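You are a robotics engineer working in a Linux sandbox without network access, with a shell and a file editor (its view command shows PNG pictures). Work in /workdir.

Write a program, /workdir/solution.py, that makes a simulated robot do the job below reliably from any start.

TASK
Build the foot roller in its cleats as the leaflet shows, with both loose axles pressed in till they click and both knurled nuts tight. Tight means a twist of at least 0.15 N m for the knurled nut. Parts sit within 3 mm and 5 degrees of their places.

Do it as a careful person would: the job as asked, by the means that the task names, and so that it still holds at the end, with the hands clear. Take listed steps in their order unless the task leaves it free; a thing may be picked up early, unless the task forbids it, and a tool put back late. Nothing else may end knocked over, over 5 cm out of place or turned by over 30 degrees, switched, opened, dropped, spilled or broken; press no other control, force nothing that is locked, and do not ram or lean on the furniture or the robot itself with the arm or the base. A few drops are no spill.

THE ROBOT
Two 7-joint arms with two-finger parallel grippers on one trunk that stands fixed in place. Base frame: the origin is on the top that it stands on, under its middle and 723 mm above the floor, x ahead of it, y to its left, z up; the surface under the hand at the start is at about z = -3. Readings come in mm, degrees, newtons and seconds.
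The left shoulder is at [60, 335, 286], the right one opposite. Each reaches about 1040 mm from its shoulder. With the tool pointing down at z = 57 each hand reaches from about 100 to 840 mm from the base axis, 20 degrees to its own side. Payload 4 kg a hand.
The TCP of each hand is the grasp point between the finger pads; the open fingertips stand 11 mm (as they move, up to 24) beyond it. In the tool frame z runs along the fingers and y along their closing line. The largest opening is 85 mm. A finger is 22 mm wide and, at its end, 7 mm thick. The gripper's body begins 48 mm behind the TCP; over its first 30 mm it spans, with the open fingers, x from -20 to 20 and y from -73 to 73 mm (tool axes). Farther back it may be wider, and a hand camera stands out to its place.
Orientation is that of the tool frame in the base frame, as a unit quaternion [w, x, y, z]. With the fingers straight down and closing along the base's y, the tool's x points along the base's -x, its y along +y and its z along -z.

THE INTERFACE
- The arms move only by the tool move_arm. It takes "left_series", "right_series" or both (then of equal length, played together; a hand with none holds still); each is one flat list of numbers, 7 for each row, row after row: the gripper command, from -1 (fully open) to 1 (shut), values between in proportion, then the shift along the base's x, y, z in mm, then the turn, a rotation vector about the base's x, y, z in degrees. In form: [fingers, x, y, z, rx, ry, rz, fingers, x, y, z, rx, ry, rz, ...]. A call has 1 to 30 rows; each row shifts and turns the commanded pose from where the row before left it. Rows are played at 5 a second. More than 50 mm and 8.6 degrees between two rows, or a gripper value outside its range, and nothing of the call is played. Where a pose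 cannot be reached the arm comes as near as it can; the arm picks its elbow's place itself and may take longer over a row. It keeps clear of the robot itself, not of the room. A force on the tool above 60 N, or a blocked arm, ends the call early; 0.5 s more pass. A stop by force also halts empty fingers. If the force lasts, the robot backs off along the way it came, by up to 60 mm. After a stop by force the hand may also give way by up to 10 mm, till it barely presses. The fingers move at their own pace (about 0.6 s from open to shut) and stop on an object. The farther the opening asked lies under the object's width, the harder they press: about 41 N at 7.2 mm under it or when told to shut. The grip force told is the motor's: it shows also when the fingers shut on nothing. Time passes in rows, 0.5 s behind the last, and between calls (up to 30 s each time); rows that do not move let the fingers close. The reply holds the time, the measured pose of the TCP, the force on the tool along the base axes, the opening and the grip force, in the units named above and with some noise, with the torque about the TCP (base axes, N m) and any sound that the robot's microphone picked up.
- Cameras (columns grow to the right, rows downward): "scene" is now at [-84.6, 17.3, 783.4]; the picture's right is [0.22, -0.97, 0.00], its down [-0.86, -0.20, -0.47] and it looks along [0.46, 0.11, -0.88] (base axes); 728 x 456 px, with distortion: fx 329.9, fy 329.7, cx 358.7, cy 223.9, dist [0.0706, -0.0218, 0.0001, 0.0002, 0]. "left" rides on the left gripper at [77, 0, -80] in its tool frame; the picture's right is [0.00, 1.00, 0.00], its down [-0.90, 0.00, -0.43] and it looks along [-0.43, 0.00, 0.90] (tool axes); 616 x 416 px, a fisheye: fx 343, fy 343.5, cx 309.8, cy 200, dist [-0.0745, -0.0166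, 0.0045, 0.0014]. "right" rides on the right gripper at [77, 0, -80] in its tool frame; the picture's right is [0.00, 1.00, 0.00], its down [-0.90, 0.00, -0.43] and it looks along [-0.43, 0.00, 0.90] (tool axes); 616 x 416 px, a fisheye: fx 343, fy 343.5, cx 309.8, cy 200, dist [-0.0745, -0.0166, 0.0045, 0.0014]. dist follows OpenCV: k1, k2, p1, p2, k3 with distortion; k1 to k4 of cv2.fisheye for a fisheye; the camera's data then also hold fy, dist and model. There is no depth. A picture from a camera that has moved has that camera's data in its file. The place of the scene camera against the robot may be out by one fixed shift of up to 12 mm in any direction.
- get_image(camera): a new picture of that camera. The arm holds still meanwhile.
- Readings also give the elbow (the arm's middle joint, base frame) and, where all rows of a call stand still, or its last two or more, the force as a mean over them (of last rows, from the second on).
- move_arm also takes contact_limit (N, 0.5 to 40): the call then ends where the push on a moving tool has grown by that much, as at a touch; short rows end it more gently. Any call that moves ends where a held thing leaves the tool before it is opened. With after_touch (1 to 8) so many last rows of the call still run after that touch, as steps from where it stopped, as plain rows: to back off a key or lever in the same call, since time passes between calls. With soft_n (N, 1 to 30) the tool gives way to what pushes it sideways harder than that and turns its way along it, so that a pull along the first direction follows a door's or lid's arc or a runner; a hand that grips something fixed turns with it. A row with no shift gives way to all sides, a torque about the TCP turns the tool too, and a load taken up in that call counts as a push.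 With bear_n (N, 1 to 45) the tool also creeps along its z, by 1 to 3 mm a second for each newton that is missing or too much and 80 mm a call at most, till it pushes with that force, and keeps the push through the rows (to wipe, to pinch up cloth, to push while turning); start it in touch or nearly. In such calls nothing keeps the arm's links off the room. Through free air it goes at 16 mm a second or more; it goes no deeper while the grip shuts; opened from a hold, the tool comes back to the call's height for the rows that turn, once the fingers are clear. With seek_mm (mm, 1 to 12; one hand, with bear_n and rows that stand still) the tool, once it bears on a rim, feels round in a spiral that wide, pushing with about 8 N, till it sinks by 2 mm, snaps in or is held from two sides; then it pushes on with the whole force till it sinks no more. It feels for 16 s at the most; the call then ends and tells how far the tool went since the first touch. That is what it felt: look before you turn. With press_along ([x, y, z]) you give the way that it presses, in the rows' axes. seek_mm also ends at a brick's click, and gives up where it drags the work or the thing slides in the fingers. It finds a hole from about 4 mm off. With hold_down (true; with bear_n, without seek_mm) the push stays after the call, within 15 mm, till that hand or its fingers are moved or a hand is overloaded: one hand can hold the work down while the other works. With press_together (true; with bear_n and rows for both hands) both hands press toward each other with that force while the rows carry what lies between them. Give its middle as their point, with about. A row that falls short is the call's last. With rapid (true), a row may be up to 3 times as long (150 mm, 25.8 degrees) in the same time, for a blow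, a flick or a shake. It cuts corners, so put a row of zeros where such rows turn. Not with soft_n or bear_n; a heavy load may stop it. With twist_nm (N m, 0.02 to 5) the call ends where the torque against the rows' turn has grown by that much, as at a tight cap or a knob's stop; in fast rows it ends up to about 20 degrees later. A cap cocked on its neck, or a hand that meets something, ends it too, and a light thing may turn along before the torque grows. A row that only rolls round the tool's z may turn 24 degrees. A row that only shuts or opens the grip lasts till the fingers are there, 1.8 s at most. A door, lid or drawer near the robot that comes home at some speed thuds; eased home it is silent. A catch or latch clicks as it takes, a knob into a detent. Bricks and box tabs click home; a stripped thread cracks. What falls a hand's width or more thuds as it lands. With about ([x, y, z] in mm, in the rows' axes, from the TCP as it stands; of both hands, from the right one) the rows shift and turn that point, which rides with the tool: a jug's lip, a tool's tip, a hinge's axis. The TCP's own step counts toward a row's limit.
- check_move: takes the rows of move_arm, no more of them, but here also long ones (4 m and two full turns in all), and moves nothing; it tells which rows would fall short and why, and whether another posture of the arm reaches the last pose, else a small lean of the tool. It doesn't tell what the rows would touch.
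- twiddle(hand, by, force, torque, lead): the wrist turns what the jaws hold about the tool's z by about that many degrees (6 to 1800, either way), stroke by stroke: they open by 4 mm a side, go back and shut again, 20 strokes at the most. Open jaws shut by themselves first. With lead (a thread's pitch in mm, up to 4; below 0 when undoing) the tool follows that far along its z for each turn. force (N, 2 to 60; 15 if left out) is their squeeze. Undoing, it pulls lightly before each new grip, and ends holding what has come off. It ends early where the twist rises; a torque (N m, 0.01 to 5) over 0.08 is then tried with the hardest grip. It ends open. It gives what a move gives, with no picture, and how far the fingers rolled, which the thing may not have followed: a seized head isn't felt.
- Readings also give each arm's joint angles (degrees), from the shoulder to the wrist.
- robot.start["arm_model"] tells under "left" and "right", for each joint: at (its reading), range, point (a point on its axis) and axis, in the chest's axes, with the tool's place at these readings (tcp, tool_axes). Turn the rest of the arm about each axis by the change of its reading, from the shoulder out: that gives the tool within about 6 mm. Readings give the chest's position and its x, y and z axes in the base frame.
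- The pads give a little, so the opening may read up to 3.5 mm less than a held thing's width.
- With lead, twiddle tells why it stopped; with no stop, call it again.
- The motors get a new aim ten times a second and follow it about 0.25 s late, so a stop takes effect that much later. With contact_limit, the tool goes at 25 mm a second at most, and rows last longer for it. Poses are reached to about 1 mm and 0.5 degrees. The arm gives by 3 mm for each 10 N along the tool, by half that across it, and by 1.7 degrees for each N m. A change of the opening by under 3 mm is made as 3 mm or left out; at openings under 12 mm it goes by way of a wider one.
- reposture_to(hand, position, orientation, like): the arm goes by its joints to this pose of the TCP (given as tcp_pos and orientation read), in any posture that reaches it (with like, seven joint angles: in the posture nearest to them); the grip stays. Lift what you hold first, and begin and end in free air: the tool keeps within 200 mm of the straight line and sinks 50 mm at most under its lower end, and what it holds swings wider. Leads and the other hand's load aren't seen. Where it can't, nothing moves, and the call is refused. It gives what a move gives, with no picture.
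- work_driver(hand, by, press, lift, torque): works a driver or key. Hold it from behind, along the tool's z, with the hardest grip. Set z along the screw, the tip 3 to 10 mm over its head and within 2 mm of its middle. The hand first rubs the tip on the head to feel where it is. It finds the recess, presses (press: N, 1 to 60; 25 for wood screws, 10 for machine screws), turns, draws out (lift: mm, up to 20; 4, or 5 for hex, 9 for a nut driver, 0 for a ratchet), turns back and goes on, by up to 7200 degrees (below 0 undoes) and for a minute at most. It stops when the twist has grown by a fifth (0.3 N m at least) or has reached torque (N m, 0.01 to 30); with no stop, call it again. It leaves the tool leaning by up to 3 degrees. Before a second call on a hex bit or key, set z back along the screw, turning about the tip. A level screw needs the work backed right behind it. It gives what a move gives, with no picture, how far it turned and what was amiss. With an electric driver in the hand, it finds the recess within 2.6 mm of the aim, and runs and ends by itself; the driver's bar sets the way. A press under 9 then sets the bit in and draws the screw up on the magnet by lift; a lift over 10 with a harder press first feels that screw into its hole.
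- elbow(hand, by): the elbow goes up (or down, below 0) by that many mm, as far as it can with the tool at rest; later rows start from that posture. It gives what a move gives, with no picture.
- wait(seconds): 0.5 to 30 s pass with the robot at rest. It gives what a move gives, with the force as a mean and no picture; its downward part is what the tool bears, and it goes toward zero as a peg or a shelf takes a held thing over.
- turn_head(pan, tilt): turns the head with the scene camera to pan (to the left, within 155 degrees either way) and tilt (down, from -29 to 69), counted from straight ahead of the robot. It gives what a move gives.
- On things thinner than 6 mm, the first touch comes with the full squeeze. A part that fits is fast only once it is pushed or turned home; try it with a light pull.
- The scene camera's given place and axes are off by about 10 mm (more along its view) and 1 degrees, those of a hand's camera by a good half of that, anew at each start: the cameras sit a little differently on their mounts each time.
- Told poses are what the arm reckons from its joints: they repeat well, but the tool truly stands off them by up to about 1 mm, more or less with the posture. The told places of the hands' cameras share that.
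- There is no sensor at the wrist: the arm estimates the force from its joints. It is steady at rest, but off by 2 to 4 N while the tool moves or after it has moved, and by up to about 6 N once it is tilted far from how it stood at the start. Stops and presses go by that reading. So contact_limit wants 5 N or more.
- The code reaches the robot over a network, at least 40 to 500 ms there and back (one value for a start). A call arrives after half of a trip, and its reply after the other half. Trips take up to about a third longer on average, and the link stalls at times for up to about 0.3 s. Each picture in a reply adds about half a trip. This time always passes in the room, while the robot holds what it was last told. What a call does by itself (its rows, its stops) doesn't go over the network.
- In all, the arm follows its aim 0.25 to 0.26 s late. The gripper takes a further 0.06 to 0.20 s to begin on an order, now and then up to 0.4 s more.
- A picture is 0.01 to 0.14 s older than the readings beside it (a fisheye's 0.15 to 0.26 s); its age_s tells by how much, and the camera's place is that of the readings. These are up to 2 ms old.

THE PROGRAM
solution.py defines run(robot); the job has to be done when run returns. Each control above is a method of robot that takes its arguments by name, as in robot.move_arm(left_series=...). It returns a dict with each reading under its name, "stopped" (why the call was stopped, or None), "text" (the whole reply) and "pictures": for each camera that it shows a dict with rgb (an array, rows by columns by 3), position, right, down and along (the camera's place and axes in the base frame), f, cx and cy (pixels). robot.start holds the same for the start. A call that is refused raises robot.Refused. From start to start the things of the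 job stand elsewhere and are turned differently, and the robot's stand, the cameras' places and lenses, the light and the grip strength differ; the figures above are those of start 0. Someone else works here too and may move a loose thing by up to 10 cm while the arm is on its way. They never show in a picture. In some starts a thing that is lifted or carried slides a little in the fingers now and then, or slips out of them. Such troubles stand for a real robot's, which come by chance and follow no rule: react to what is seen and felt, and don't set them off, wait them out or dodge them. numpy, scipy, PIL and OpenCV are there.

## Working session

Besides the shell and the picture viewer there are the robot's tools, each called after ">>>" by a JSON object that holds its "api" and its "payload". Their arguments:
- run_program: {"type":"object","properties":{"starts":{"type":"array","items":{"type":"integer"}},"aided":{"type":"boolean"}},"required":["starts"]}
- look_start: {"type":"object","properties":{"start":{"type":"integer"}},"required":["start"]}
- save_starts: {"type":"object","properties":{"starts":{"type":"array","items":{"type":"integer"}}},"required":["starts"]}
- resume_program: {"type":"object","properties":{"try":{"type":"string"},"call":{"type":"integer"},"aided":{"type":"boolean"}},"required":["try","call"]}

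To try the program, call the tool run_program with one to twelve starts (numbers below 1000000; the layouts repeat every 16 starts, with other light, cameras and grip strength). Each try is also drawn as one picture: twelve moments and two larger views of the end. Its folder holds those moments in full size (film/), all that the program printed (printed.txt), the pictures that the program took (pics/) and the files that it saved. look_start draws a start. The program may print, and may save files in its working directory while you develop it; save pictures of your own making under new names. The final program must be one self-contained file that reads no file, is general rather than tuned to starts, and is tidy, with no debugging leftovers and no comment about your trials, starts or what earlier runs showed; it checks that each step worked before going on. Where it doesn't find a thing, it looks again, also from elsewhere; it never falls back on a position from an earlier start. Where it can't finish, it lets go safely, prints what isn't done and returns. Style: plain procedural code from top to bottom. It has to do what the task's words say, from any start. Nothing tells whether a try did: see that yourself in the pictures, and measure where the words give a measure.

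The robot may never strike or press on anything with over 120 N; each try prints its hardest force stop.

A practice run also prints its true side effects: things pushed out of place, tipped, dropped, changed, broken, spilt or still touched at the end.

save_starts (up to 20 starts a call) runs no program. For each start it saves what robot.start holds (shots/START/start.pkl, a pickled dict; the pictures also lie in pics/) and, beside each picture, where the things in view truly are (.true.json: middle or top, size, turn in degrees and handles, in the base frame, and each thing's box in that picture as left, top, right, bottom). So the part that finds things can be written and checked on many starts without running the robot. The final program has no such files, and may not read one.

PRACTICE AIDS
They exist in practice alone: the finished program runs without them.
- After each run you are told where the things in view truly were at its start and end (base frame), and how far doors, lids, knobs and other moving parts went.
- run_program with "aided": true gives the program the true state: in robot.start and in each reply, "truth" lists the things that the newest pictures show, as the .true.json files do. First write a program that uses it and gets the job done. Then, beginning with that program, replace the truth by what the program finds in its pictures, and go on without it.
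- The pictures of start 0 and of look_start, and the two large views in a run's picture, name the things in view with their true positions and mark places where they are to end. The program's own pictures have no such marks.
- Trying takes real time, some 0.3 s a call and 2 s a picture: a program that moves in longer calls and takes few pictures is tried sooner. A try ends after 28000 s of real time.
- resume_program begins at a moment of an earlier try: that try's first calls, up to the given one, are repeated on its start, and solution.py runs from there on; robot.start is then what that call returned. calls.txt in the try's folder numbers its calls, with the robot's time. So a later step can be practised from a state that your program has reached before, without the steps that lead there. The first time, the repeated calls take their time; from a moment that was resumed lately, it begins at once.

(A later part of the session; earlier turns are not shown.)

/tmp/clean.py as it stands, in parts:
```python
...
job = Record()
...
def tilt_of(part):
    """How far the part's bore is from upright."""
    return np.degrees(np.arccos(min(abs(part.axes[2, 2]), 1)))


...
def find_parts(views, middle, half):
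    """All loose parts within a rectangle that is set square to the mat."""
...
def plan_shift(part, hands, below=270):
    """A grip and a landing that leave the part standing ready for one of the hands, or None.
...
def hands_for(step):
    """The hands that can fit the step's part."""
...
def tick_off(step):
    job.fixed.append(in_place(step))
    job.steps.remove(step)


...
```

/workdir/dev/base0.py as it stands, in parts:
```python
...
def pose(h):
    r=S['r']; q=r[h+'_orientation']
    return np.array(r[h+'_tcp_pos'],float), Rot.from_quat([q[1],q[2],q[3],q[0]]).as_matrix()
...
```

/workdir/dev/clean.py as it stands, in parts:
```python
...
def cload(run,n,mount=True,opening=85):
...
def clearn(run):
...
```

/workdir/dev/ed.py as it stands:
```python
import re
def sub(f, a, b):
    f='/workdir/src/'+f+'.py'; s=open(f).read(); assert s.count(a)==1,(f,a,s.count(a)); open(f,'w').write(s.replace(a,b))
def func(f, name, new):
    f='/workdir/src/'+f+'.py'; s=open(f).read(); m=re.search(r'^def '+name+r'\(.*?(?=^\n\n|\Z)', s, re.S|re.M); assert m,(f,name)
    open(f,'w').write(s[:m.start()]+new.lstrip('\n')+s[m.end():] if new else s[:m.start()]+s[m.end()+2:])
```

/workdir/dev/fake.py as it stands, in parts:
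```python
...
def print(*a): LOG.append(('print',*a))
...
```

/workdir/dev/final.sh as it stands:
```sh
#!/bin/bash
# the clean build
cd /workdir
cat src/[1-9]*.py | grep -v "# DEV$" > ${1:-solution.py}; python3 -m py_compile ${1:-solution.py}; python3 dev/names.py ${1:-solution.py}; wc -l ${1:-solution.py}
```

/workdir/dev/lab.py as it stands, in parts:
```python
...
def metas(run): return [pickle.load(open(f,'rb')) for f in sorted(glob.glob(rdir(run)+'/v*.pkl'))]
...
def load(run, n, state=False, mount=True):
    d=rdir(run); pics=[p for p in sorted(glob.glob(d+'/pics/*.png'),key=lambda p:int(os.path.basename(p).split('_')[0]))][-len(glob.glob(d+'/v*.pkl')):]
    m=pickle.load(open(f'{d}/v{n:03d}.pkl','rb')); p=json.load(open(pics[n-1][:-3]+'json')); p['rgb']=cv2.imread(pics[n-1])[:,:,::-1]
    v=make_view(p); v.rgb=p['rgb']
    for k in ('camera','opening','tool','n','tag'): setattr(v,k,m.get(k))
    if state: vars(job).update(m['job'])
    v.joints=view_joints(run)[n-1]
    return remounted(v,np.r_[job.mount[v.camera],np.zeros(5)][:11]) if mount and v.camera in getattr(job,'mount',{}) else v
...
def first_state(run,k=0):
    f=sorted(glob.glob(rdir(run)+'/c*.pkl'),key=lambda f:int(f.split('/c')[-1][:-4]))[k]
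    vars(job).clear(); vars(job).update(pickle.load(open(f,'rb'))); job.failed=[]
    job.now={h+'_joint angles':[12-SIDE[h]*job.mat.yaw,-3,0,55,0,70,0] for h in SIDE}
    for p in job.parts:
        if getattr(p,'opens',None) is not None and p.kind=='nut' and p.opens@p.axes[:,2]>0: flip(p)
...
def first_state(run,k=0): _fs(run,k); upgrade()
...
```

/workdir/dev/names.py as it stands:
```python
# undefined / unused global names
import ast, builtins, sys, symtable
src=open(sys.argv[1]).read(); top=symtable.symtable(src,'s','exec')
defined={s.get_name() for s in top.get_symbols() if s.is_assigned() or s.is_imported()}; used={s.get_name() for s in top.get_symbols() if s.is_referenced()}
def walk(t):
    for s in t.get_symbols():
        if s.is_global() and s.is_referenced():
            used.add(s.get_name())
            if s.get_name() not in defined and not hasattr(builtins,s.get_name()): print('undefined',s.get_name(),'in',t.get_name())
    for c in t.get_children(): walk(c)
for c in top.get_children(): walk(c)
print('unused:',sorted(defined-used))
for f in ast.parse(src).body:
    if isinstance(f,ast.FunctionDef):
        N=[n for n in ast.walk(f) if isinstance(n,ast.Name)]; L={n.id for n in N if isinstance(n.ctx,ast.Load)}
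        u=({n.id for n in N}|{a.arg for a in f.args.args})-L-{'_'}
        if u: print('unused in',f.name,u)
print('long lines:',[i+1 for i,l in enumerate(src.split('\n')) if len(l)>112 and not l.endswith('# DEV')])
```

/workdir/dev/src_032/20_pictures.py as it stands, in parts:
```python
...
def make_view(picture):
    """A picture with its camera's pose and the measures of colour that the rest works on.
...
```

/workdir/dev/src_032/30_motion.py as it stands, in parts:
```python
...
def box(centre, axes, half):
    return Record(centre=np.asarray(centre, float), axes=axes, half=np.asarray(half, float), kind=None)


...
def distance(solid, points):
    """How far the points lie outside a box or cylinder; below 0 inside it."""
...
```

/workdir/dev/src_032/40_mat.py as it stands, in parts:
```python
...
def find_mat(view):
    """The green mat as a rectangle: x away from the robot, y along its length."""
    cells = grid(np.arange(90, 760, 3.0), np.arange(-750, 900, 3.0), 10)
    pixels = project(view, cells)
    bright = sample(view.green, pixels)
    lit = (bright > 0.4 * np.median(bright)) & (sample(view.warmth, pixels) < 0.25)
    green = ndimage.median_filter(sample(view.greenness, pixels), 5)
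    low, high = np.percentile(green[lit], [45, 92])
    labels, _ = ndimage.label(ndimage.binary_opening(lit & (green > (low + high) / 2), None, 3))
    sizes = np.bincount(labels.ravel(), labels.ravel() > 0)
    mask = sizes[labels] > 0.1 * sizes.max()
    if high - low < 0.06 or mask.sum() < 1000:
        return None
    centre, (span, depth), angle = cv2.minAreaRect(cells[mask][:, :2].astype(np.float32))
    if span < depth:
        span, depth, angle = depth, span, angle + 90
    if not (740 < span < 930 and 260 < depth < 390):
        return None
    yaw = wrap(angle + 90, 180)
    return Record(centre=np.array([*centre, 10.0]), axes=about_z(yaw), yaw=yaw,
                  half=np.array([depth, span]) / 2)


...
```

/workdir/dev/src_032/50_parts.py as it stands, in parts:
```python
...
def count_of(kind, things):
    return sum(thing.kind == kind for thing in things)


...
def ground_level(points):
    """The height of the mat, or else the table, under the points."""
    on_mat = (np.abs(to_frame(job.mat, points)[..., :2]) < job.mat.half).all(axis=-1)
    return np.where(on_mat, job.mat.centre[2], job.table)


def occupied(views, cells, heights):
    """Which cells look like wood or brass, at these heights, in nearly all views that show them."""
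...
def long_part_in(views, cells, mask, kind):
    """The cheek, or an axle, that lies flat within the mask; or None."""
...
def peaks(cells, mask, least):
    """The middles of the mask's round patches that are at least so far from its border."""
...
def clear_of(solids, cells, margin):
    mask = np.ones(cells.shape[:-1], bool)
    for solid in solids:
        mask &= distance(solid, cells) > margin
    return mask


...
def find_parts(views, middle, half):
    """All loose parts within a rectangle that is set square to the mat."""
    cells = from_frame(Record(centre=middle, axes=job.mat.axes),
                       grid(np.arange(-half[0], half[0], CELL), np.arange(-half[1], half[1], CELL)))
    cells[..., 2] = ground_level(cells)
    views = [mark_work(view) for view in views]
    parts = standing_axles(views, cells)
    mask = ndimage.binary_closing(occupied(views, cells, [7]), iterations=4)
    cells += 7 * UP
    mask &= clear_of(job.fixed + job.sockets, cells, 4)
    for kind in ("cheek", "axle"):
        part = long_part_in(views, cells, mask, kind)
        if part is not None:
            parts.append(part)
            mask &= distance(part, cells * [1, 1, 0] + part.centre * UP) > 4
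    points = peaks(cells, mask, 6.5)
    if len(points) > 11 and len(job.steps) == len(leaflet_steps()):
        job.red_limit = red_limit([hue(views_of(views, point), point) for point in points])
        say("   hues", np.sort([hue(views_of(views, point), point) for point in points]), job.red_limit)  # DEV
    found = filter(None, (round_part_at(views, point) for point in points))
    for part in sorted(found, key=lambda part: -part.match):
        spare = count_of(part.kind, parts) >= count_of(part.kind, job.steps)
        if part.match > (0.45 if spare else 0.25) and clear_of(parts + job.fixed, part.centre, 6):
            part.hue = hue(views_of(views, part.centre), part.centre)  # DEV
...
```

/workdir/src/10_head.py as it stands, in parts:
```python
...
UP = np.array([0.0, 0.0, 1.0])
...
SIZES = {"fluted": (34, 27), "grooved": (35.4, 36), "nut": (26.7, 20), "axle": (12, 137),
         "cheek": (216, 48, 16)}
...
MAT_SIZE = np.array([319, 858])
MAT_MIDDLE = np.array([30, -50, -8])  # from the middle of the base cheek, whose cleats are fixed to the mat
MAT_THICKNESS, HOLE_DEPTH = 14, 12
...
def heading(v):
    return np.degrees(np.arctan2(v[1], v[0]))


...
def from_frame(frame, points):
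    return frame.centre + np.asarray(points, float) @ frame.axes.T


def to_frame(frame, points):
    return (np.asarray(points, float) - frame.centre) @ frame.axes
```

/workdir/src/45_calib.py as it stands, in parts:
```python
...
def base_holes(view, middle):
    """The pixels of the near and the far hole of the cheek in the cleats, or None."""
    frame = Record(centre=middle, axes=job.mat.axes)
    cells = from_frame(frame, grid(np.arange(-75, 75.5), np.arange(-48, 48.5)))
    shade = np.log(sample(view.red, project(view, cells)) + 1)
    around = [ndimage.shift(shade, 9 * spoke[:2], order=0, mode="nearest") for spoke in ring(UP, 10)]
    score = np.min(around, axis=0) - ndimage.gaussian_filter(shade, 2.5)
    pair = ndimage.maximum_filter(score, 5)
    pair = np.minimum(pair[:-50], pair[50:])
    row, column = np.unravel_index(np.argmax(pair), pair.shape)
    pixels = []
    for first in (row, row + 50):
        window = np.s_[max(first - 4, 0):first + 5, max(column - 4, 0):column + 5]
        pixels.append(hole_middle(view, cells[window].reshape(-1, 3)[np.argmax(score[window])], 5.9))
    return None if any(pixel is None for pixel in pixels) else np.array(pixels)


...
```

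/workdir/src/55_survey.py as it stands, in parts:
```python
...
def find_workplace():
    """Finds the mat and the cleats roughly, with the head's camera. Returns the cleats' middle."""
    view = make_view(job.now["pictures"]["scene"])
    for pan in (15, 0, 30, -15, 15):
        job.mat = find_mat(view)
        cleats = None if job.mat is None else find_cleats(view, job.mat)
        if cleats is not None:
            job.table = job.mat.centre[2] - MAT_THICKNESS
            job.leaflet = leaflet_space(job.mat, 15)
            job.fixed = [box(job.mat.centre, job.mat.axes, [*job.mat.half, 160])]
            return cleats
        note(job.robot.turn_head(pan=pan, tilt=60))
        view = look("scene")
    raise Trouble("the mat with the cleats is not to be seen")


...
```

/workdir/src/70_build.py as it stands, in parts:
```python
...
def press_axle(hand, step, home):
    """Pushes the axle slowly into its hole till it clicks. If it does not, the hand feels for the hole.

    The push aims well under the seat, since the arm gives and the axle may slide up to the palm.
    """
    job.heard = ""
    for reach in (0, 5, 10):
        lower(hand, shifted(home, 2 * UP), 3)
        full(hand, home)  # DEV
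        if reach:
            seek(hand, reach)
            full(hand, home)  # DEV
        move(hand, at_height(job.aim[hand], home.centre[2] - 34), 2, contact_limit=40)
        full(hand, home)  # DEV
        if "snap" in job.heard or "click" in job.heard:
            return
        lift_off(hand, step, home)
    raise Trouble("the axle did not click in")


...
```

```bash
cd /workdir && python3 - <<'E'
exec(open('dev/ed.py').read())
sub('70_build','home.centre[2] - 34), 2,','home.centre[2] - 46), 2,')
E
cat > /tmp/h.py <<'E'
exec(open('/workdir/dev/clean.py').read())
vars(job).update(pickle.load(open('/tmp/job80.pkl','rb'))); tick_off(job.steps[0])
run='035_start80'
for ns in ([181,184,187,190,194,197,203,207,210,213,216,220],[227,230,233,236,239,243,249,252,256,259,262,265],[273,276,279,282,286,289,295,298,302,305,308,311]):
    V=[cload(run,n) for n in ns]; job.parts=find_parts(V,job.mat.centre,job.mat.half+200)
    for p in job.parts:
        if p.kind=='axle':
            t=time.time(); r=plan_shift(p,hands_for(job.steps[0])); print('PLAN',r is not None and (r[0].pose.centre,r[0].room,r[1].pose.centre),time.time()-t)
    print('---')
E
python3 /tmp/h.py | grep -v "seen [fgnc]"
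```

```text
   socket 0.09 axle 0.06 5
   long cheek [333.52 278.39  17.16] [0.   0.01 1.  ] 0.64
   poor grooved [170.23  55.16  12.58] match 0.51 grow -0.35 tilt 90.0
   poor grooved [ 419.32 -106.51   25.98] match 0.24 grow -0.37 tilt 90.0
   poor grooved [ 426.22 -108.06   26.01] match 0.21 grow -0.58 tilt 90.0
   poor grooved [ 456.55 -120.56   26.34] match 0.13 grow -0.08 tilt 0.0
---
   socket 0.0 axle 0.2 5
   socket 0.0 axle 0.0 5
   long cheek [333.64 278.43  17.08] [-0.   -0.01  1.  ] 0.65
   poor nut [ 408.77 -112.51   18.63] match 0.33 grow -0.73 tilt 0.0
   poor nut [ 433.66 -116.52   21.82] match 0.2 grow -1.12 tilt 90.0
---
   socket 0.12 axle 0.05 5
   long cheek [333.73 278.37  17.09] [ 0.   -0.01  1.  ] 0.51
   long axle [ 460.62 -128.67   15.29] [-0.09 -1.    0.01] 0.88
   seen axle [ 460.62 -128.67   15.29] match 0.88 grow -0.04 hue  tilt 89.55 [ 0.98 -0.2  -0.01] [1.25 0.75 0.75 1.   1.75]
PLAN (array([ 460.62, -128.67,   36.09]), np.float64(2.266952355249252), array([396.76, -11.02,  35.59])) 0.385286808013916
---
```

```bash
cd /workdir && python3 - <<'E'
exec(open('dev/ed.py').read())
sub('50_parts','''    for kind in ("cheek", "axle"):
        part = long_part_in(views, cells, mask, kind)
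        if part is not None:
            parts.append(part)
            mask &= distance(part, cells * [1, 1, 0] + part.centre * UP) > 4
''','''    jutting = occupied(views, cells, [MAT_THICKNESS]) & (ground_level(cells) == job.table)
    for kind in ("cheek", "axle"):
        part = long_part_in(views, cells, (mask | jutting) & free, kind)
        if part is not None:
            parts.append(part)
            free &= distance(part, cells * [1, 1, 0] + part.centre * UP) > 4
''')
sub('50_parts','    mask &= clear_of(job.fixed + job.sockets, cells, 4)\n','    free = clear_of(job.fixed + job.sockets, cells, 4)\n')
sub('50_parts','points = peaks(cells, mask, 6.5)','points = peaks(cells, mask & free, 6.5)')
E
sed -n '/^def find_parts/,$p' src/50_parts.py | cut -c1-150; python3 /tmp/h.py | grep -v "seen [fgnc]"; cat dev/t_seen.py
```

```text
def find_parts(views, middle, half):
    """All loose parts within a rectangle that is set square to the mat."""
    cells = from_frame(Record(centre=middle, axes=job.mat.axes),
                       grid(np.arange(-half[0], half[0], CELL), np.arange(-half[1], half[1], CELL)))
    cells[..., 2] = ground_level(cells)
    views = [mark_work(view) for view in views]
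    parts = standing_axles(views, cells)
    mask = ndimage.binary_closing(occupied(views, cells, [7]), iterations=4)
    cells += 7 * UP
    free = clear_of(job.fixed + job.sockets, cells, 4)
    jutting = occupied(views, cells, [MAT_THICKNESS]) & (ground_level(cells) == job.table)
    for kind in ("cheek", "axle"):
        part = long_part_in(views, cells, (mask | jutting) & free, kind)
        if part is not None:
            parts.append(part)
            free &= distance(part, cells * [1, 1, 0] + part.centre * UP) > 4
    points = peaks(cells, mask & free, 6.5)
    if len(points) > 11 and len(job.steps) == len(leaflet_steps()):
        job.red_limit = red_limit([hue(views_of(views, point), point) for point in points])
        say("   hues", np.sort([hue(views_of(views, point), point) for point in points]), job.red_limit)  # DEV
    found = filter(None, (round_part_at(views, point) for point in points))
    for part in sorted(found, key=lambda part: -part.match):
        spare = count_of(part.kind, parts) >= count_of(part.kind, job.steps)
        if part.match > (0.45 if spare else 0.25) and clear_of(parts + job.fixed, part.centre, 6):
            part.hue = hue(views_of(views, part.centre), part.centre)  # DEV
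            parts.append(part)
        else: say("   poor", part.kind, part.centre, "match", part.match, "grow", getattr(part, "grow", 0), "tilt", tilt_of(part))  # DEV
    for part in parts:
        if ((part.kind == "nut" and hole_at_top(views, part))
                or (part.kind == "axle" and tilt_of(part) > 8 and blunt_at_top(views, part))):
            flip(part)
    for part in parts: say("   seen", part.kind, part.centre, "match", getattr(part, "match", ""), "grow", getattr(part, "grow", ""), "hue", getattr(p
    return parts
   socket 0.09 axle 0.06 5
   long cheek [333.52 278.39  17.16] [0.   0.01 1.  ] 0.64
   long axle [ 460.93 -128.62   15.29] [-0.24 -0.97  0.01] 0.91
   poor grooved [170.23  55.16  12.58] match 0.51 grow -0.35 tilt 90.0
   seen axle [ 460.93 -128.62   15.29] match 0.91 grow -0.21 hue  tilt 89.36 [ 0.98 -0.2  -0.01] [1.25 0.75  nan 0.75 1.5 ]
PLAN (array([ 460.93, -128.62,   36.09]), np.float64(2.2652098815797714), array([396.69, -11.02,  35.59])) 0.3616354465484619
---
   socket 0.0 axle 0.2 5
   socket 0.0 axle 0.0 5
   long cheek [333.64 278.43  17.08] [-0.   -0.01  1.  ] 0.65
   long axle [ 460.64 -128.75   15.86] [-0.73 -0.69  0.01] 0.89
   seen axle [ 460.64 -128.75   15.86] match 0.89 grow -0.2 hue  tilt 89.44 [ 0.98 -0.2  -0.01] [0.75 1.25 0.75 1.25]
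PLAN (array([ 460.64, -128.75,   36.66]), np.float64(2.8419235328123875), array([396.72, -11.02,  35.59])) 0.35431790351867676
---
   socket 0.12 axle 0.05 5
   long cheek [333.73 278.37  17.09] [ 0.   -0.01  1.  ] 0.51
   long axle [ 460.55 -128.67   15.94] [-0.75 -0.66  0.01] 0.84
   seen axle [ 460.55 -128.67   15.94] match 0.84 grow -0.26 hue  tilt 89.67 [ 0.98 -0.2  -0.01] [1.25 0.75 0.5  1.   1.25]
PLAN (array([ 460.55, -128.67,   36.74]), np.float64(2.9151765513646524), array([396.8 , -11.03,  35.59])) 0.3624000549316406
---
# offline regression of find_parts on recorded surveys
exec(open('/workdir/dev/lab.py').read())
LOG=[]
def say(*a): LOG.append(a)
for run in (sys.argv[2:] or RUNS)[int(sys.argv[1]) if sys.argv[1]!='a' else 0::1 if sys.argv[1]=='a' else 2]:
    for k,(tag,V,T) in enumerate(surveys(run)):
        if k>3 and run!='020_start13': break
        LOG.clear(); t0=time.time(); P=find_parts(V(),job.mat.centre,job.mat.half+200); out=[]
        for p in P: p.match=getattr(p,'match',1)
        out+=[f'CHEEK tilt {tilt_of(p):.1f}' for p in P if p.kind=='cheek' and tilt_of(p)>0.01]
        for a in LOG:
            if 0: h=a[1]; out.append(f'split {np.sum(h<a[2])}/{np.sum(h>a[2])} gap {h[h>a[2]].min()-h[h<a[2]].max():.2f}')
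        for kind in SIZES:
            n=sum(p.kind==kind for p in P); m=sum(s.kind==kind for s in job.steps)
            if n!=m: out.append(f'COUNT {kind} {n}/{m}')
        for t in T:
            kk=[w for w in t['name'].split() if w in SIZES]; b=to_frame(job.base,t['centre'])
            if not kk or (abs(b[1])<5 and abs(b[0])<90) or not P: continue
            kk=kk[0]; p=min(P,key=lambda p:length(p.centre-t['centre'])); e=length(p.centre-t['centre']); p.checked=e<25
            if e>3 or p.kind!=kk or abs(tilt_of(p)-min(t['tilt'],180-t['tilt']))>8: out.append(f"{kk}@{b.round()} tilt {t['tilt']}: "+(f'{p.kind} e={e:.0f} m={p.match:.2f} tilt={tilt_of(p):.0f}' if e<25 else 'missed'))
        for p in P:
            if (p.match<0.4 and p.kind!='axle') or (8<tilt_of(p)<80 and not getattr(p,'checked',0)) or (p.kind=='nut' and (tilt_of(p)>8 or p.axes[2,2]<0)): out.append(f'({p.kind}@{to_frame(job.base,p.centre).round()} m={p.match:.2f} t={angle_between(p.axes[:,2],UP):.0f} y={heading(p.axes[:,2]):.0f})')
        if out: print(run[4:],tag,'; '.join(out).replace('. ',' ').replace('  ',' '),flush=True)
```

>>> {"api": "save_starts", "payload": {"starts": [1003,1019,1035,1051,1067,1083,1099,1005,1021,1037,1053,1069,1007,1023,1039,1008,1024,1040,1056,1004]}}

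```text
shots/1003: start.pkl, pics/000_scene.true.json, pics/000_right.true.json, pics/000_left.true.json
shots/1019: start.pkl, pics/000_scene.true.json, pics/000_right.true.json, pics/000_left.true.json
shots/1035: start.pkl, pics/000_scene.true.json, pics/000_right.true.json, pics/000_left.true.json
shots/1051: start.pkl, pics/000_scene.true.json, pics/000_right.true.json, pics/000_left.true.json
shots/1067: start.pkl, pics/000_scene.true.json, pics/000_right.true.json, pics/000_left.true.json
shots/1083: start.pkl, pics/000_scene.true.json, pics/000_right.true.json, pics/000_left.true.json
shots/1099: start.pkl, pics/000_scene.true.json, pics/000_right.true.json, pics/000_left.true.json
shots/1005: start.pkl, pics/000_scene.true.json, pics/000_right.true.json, pics/000_left.true.json
shots/1021: start.pkl, pics/000_scene.true.json, pics/000_right.true.json, pics/000_left.true.json
shots/1037: start.pkl, pics/000_scene.true.json, pics/000_right.true.json, pics/000_left.true.json
shots/1053: start.pkl, pics/000_scene.true.json, pics/000_right.true.json, pics/000_left.true.json
shots/1069: start.pkl, pics/000_scene.true.json, pics/000_right.true.json, pics/000_left.true.json
shots/1007: start.pkl, pics/000_scene.true.json, pics/000_right.true.json, pics/000_left.true.json
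shots/1023: start.pkl, pics/000_scene.true.json, pics/000_right.true.json, pics/000_left.true.json
shots/1039: start.pkl, pics/000_scene.true.json, pics/000_right.true.json, pics/000_left.true.json
shots/1008: start.pkl, pics/000_scene.true.json, pics/000_right.true.json, pics/000_left.true.json
shots/1024: start.pkl, pics/000_scene.true.json, pics/000_right.true.json, pics/000_left.true.json
shots/1040: start.pkl, pics/000_scene.true.json, pics/000_right.true.json, pics/000_left.true.json
shots/1056: start.pkl, pics/000_scene.true.json, pics/000_right.true.json, pics/000_left.true.json
shots/1004: start.pkl, pics/000_scene.true.json, pics/000_right.true.json, pics/000_left.true.json
```

>>> {"api": "save_starts", "payload": {"starts": [1009,1010,1011,1012,1013,1014,1015,1016,1017,1018,1020,1022,1025,1026,1027,1028,1029,1030,1031,1032]}}

```text
shots/1009: start.pkl, pics/000_scene.true.json, pics/000_right.true.json, pics/000_left.true.json
shots/1010: start.pkl, pics/000_scene.true.json, pics/000_right.true.json, pics/000_left.true.json
shots/1011: start.pkl, pics/000_scene.true.json, pics/000_right.true.json, pics/000_left.true.json
shots/1012: start.pkl, pics/000_scene.true.json, pics/000_right.true.json, pics/000_left.true.json
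shots/1013: start.pkl, pics/000_scene.true.json, pics/000_right.true.json, pics/000_left.true.json
shots/1014: start.pkl, pics/000_scene.true.json, pics/000_right.true.json, pics/000_left.true.json
shots/1015: start.pkl, pics/000_scene.true.json, pics/000_right.true.json, pics/000_left.true.json
shots/1016: start.pkl, pics/000_scene.true.json, pics/000_right.true.json, pics/000_left.true.json
shots/1017: start.pkl, pics/000_scene.true.json, pics/000_right.true.json, pics/000_left.true.json
shots/1018: start.pkl, pics/000_scene.true.json, pics/000_right.true.json, pics/000_left.true.json
shots/1020: start.pkl, pics/000_scene.true.json, pics/000_right.true.json, pics/000_left.true.json
shots/1022: start.pkl, pics/000_scene.true.json, pics/000_right.true.json, pics/000_left.true.json
shots/1025: start.pkl, pics/000_scene.true.json, pics/000_right.true.json, pics/000_left.true.json
shots/1026: start.pkl, pics/000_scene.true.json, pics/000_right.true.json, pics/000_left.true.json
shots/1027: start.pkl, pics/000_scene.true.json, pics/000_right.true.json, pics/000_left.true.json
shots/1028: start.pkl, pics/000_scene.true.json, pics/000_right.true.json, pics/000_left.true.json
shots/1029: start.pkl, pics/000_scene.true.json, pics/000_right.true.json, pics/000_left.true.json
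shots/1030: start.pkl, pics/000_scene.true.json, pics/000_right.true.json, pics/000_left.true.json
shots/1031: start.pkl, pics/000_scene.true.json, pics/000_right.true.json, pics/000_left.true.json
shots/1032: start.pkl, pics/000_scene.true.json, pics/000_right.true.json, pics/000_left.true.json
```

```bash
cd /workdir && python3 - <<'E'
exec(open('dev/ed.py').read())
sub('40_mat','740 < span < 930','620 < span < 930')
sub('55_survey','''    """Finds the mat and the cleats roughly, with the head's camera. Returns the cleats' middle."""
''','''    """Finds the mat and the cleats roughly, with the head's camera. Returns the cleats' middle.

    An arm may hide one end of the mat; the cleats tell how much of it is missing.
    """
''')
sub('55_survey','''        if cleats is not None:
''','''        if cleats is not None:
            hidden = to_frame(job.mat, cleats)[1] + MAT_MIDDLE[1]
            job.mat.centre += hidden * job.mat.axes[:, 1]
            job.mat.half[1] += abs(hidden)
''')
E
cat > dev/t_work.py <<'E'
exec(open('/workdir/dev/lab.py').read())
B={}
for d in glob.glob('/workdir/runs/02[1246]_*'):
    if os.path.exists(d+'/v024.pkl'): first_state(os.path.basename(d)); B[int(d.split('start')[1])%16]=(job.base,job.mat)
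R=[]
for s in sorted(int(x) for x in os.listdir('/workdir/shots')):
    vars(job).clear(); job.now=pickle.load(open(f'/workdir/shots/{s}/start.pkl','rb')); m=find_mat(make_view(job.now['pictures']['scene']))
    try: c=find_workplace()
    except Exception as e: print(s,'FAIL',m and m.half); continue
    b,mat=B[s%16]; r=np.r_[s,m.half-mat.half,(c-b.centre)[:2],(job.mat.centre-mat.centre)[:2],job.mat.half[1]-mat.half[1],job.mat.yaw-mat.yaw]; R.append(r)
    if np.abs(r[1:8]).max()>24 or abs(r[8])>2.5: print(r)
R=np.array(R); print(len(R),R.min(0),R.max(0),sep='\n')
E
python3 dev/t_work.py
```

```text
[ 9.    6.22  8.57 31.16 19.73 34.21 17.96 14.57  0.24]
[13.    6.02 11.27 28.16 16.81 30.13 15.03 15.27 -0.3 ]
[24.    9.4  12.66 19.24 -8.12 24.19 -9.99 18.66  0.24]
[26.    8.03 12.34 39.76 -2.11 40.07 -3.84 16.34 -0.27]
[ 29.     3.4   -3.09 -14.13 -28.04 -10.47 -29.24  -1.09   0.53]
[ 53.     4.43   3.67   0.06 -21.23  -0.62 -24.68   5.67   1.17]
[55.    8.43  7.77 24.97 11.61 24.54  9.32 11.77  0.15]
[ 58.     8.89   7.52   9.2  -23.63  13.72 -26.77   9.52  -0.93]
[ 75.     2.21 -28.87   4.32  -5.05   5.96  -5.42  -2.87   0.59]
[1012.      5.71    6.98    4.16  -20.32    5.88  -24.91    6.98   -1.56]
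[1026.      4.      0.5    24.73    4.49   24.91    4.24    2.5     0.34]
[1028.     -6.19   -9.77  -36.92   -2.37  -39.09   -5.75   -5.77   -0.46]
[1056.      3.54   12.45  -10.46   24.36   -8.54   23.11   18.45    1.31]
102
[  0.    -6.19 -28.87 -36.92 -28.04 -39.09 -29.24  -8.6   -1.72]
[1099.     10.98   18.76   39.76   24.36   40.07   23.11   22.68    1.52]
```

```bash
cd /workdir && python3 - <<'E'
exec(open('dev/ed.py').read())
sub('45_calib','np.arange(-75, 75.5)','np.arange(-95, 95.5)')
E
cat > dev/t_holes.py <<'E'
exec(open('/workdir/dev/lab.py').read())
new=base_holes; ns={**globals()}; exec(open('/workdir/dev/src_032/45_calib.py').read(),ns); old=ns['base_holes']
runs=[os.path.basename(d) for d in sorted(glob.glob('/workdir/runs/02[246]_*')+glob.glob('/workdir/runs/032_*')) if os.path.exists(d+'/v024.pkl')]
tot=np.zeros(3,int)
for run in runs:
    s=run.split('start')[1]
    if not os.path.exists(f'/workdir/shots/{s}'): continue
    vars(job).clear(); job.mount={}; job.now=pickle.load(open(f'/workdir/shots/{s}/start.pkl','rb')); c=find_workplace(); n=np.zeros(3,int)
    for m in metas(run):
        if m['tag'] in('cal','survey'):
            v=load(run,m['n'],mount=False); a,b=old(v,c),new(v,c); n+=[a is not None,b is not None,a is not None and b is not None and np.abs(a-b).max()>0.3]
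    tot+=n
    if n[0]!=n[1] or n[2]: print(run,n)
print(tot)
E
cat > dev/t_resurvey.py <<'E'
exec(open('/workdir/dev/lab.py').read())
def say(*a): pass
runs=[os.path.basename(d) for d in sorted(glob.glob('/workdir/runs/02[1246]_*')+glob.glob('/workdir/runs/032_*')) if os.path.exists(d+'/v024.pkl')]
N=0
for run in runs:
    M=metas(run); groups=[]
    for m in M:
        if m['tag'] not in('cal','survey') and 'survey' in m['tag']:
            if groups and groups[-1][-1]==m['n']-1 and len(groups[-1])<12: groups[-1].append(m['n'])
            else: groups.append([m['n']])
    for g in groups[:4]:
        if len(g)<10: continue
        vars(job).clear(); V=[load(run,n,state=True) for n in g]
        mat=job.mat=box(from_frame(job.base,MAT_MIDDLE*job.scale),job.base.axes,MAT_SIZE/2*job.scale); mat.yaw=heading(mat.axes[:,0])
        P=find_parts(V,mat.centre,mat.half+200); N+=1
        out=[f'{k} {count_of(k,P)}/{count_of(k,job.steps)}' for k in SIZES if count_of(k,P)!=count_of(k,job.steps)]
        if out: print(run,g[0],*out,flush=True)
print(N)
E
(python3 dev/t_holes.py > /tmp/holes.txt 2>&1 &) ; timeout 570 python3 dev/t_resurvey.py; cat /tmp/holes.txt
```

```text
026_start35 87 fluted 0/1
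026_start36 26 axle 1/2
026_start36 42 fluted 7/8
026_start36 69 grooved 5/6
026_start36 89 cheek 0/1
026_start37 42 fluted 6/7
026_start37 64 fluted 1/2
026_start38 27 axle 0/1
026_start38 39 axle 0/1
026_start38 51 axle 0/1
026_start38 63 axle 0/1
026_start39 71 fluted 0/1
026_start40 26 axle 1/2
026_start40 42 fluted 7/8
026_start40 72 grooved 5/6
026_start41 61 fluted 6/7
026_start41 92 fluted 1/2
026_start42 27 axle 0/1
026_start42 39 axle 0/1
026_start42 51 axle 0/1
026_start42 63 axle 0/1
022_start26 [18 21  0]
[530 533   0]
```

```bash
cd /workdir && echo '{}' > dev/conf.json && dev/final.sh && cp solution.py dev/final_042.py && cp -r src dev/src_042 && python3 - <<'E'
exec(open('/workdir/dev/clean.py').read())
L=[]
def say(*a): L.append(a)
clearn('035_start75'); print([(p.kind,round(getattr(p,'match',1),2),round(tilt_of(p))) for p in job.parts])
E
```

```text
unused: ['run']
long lines: []
1876 solution.py
[('axle', 1, 0), ('axle', 1, 0), ('cheek', 1, 0), ('grooved', np.float64(0.86), 0), ('nut', np.float64(0.86), 0), ('grooved', np.float64(0.81), 0), ('grooved', np.float64(0.77), 0), ('grooved', np.float64(0.75), 0), ('nut', np.float64(0.71), 0), ('fluted', np.float64(0.68), 26), ('grooved', np.float64(0.68), 0), ('grooved', np.float64(0.66), 0), ('fluted', np.float64(0.63), 90), ('fluted', np.float64(0.63), 0), ('fluted', np.float64(0.62), 0), ('fluted', np.float64(0.59), 0), ('fluted', np.float64(0.58), 0), ('fluted', np.float64(0.51), 0), ('fluted', np.float64(0.51), 0)]
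```

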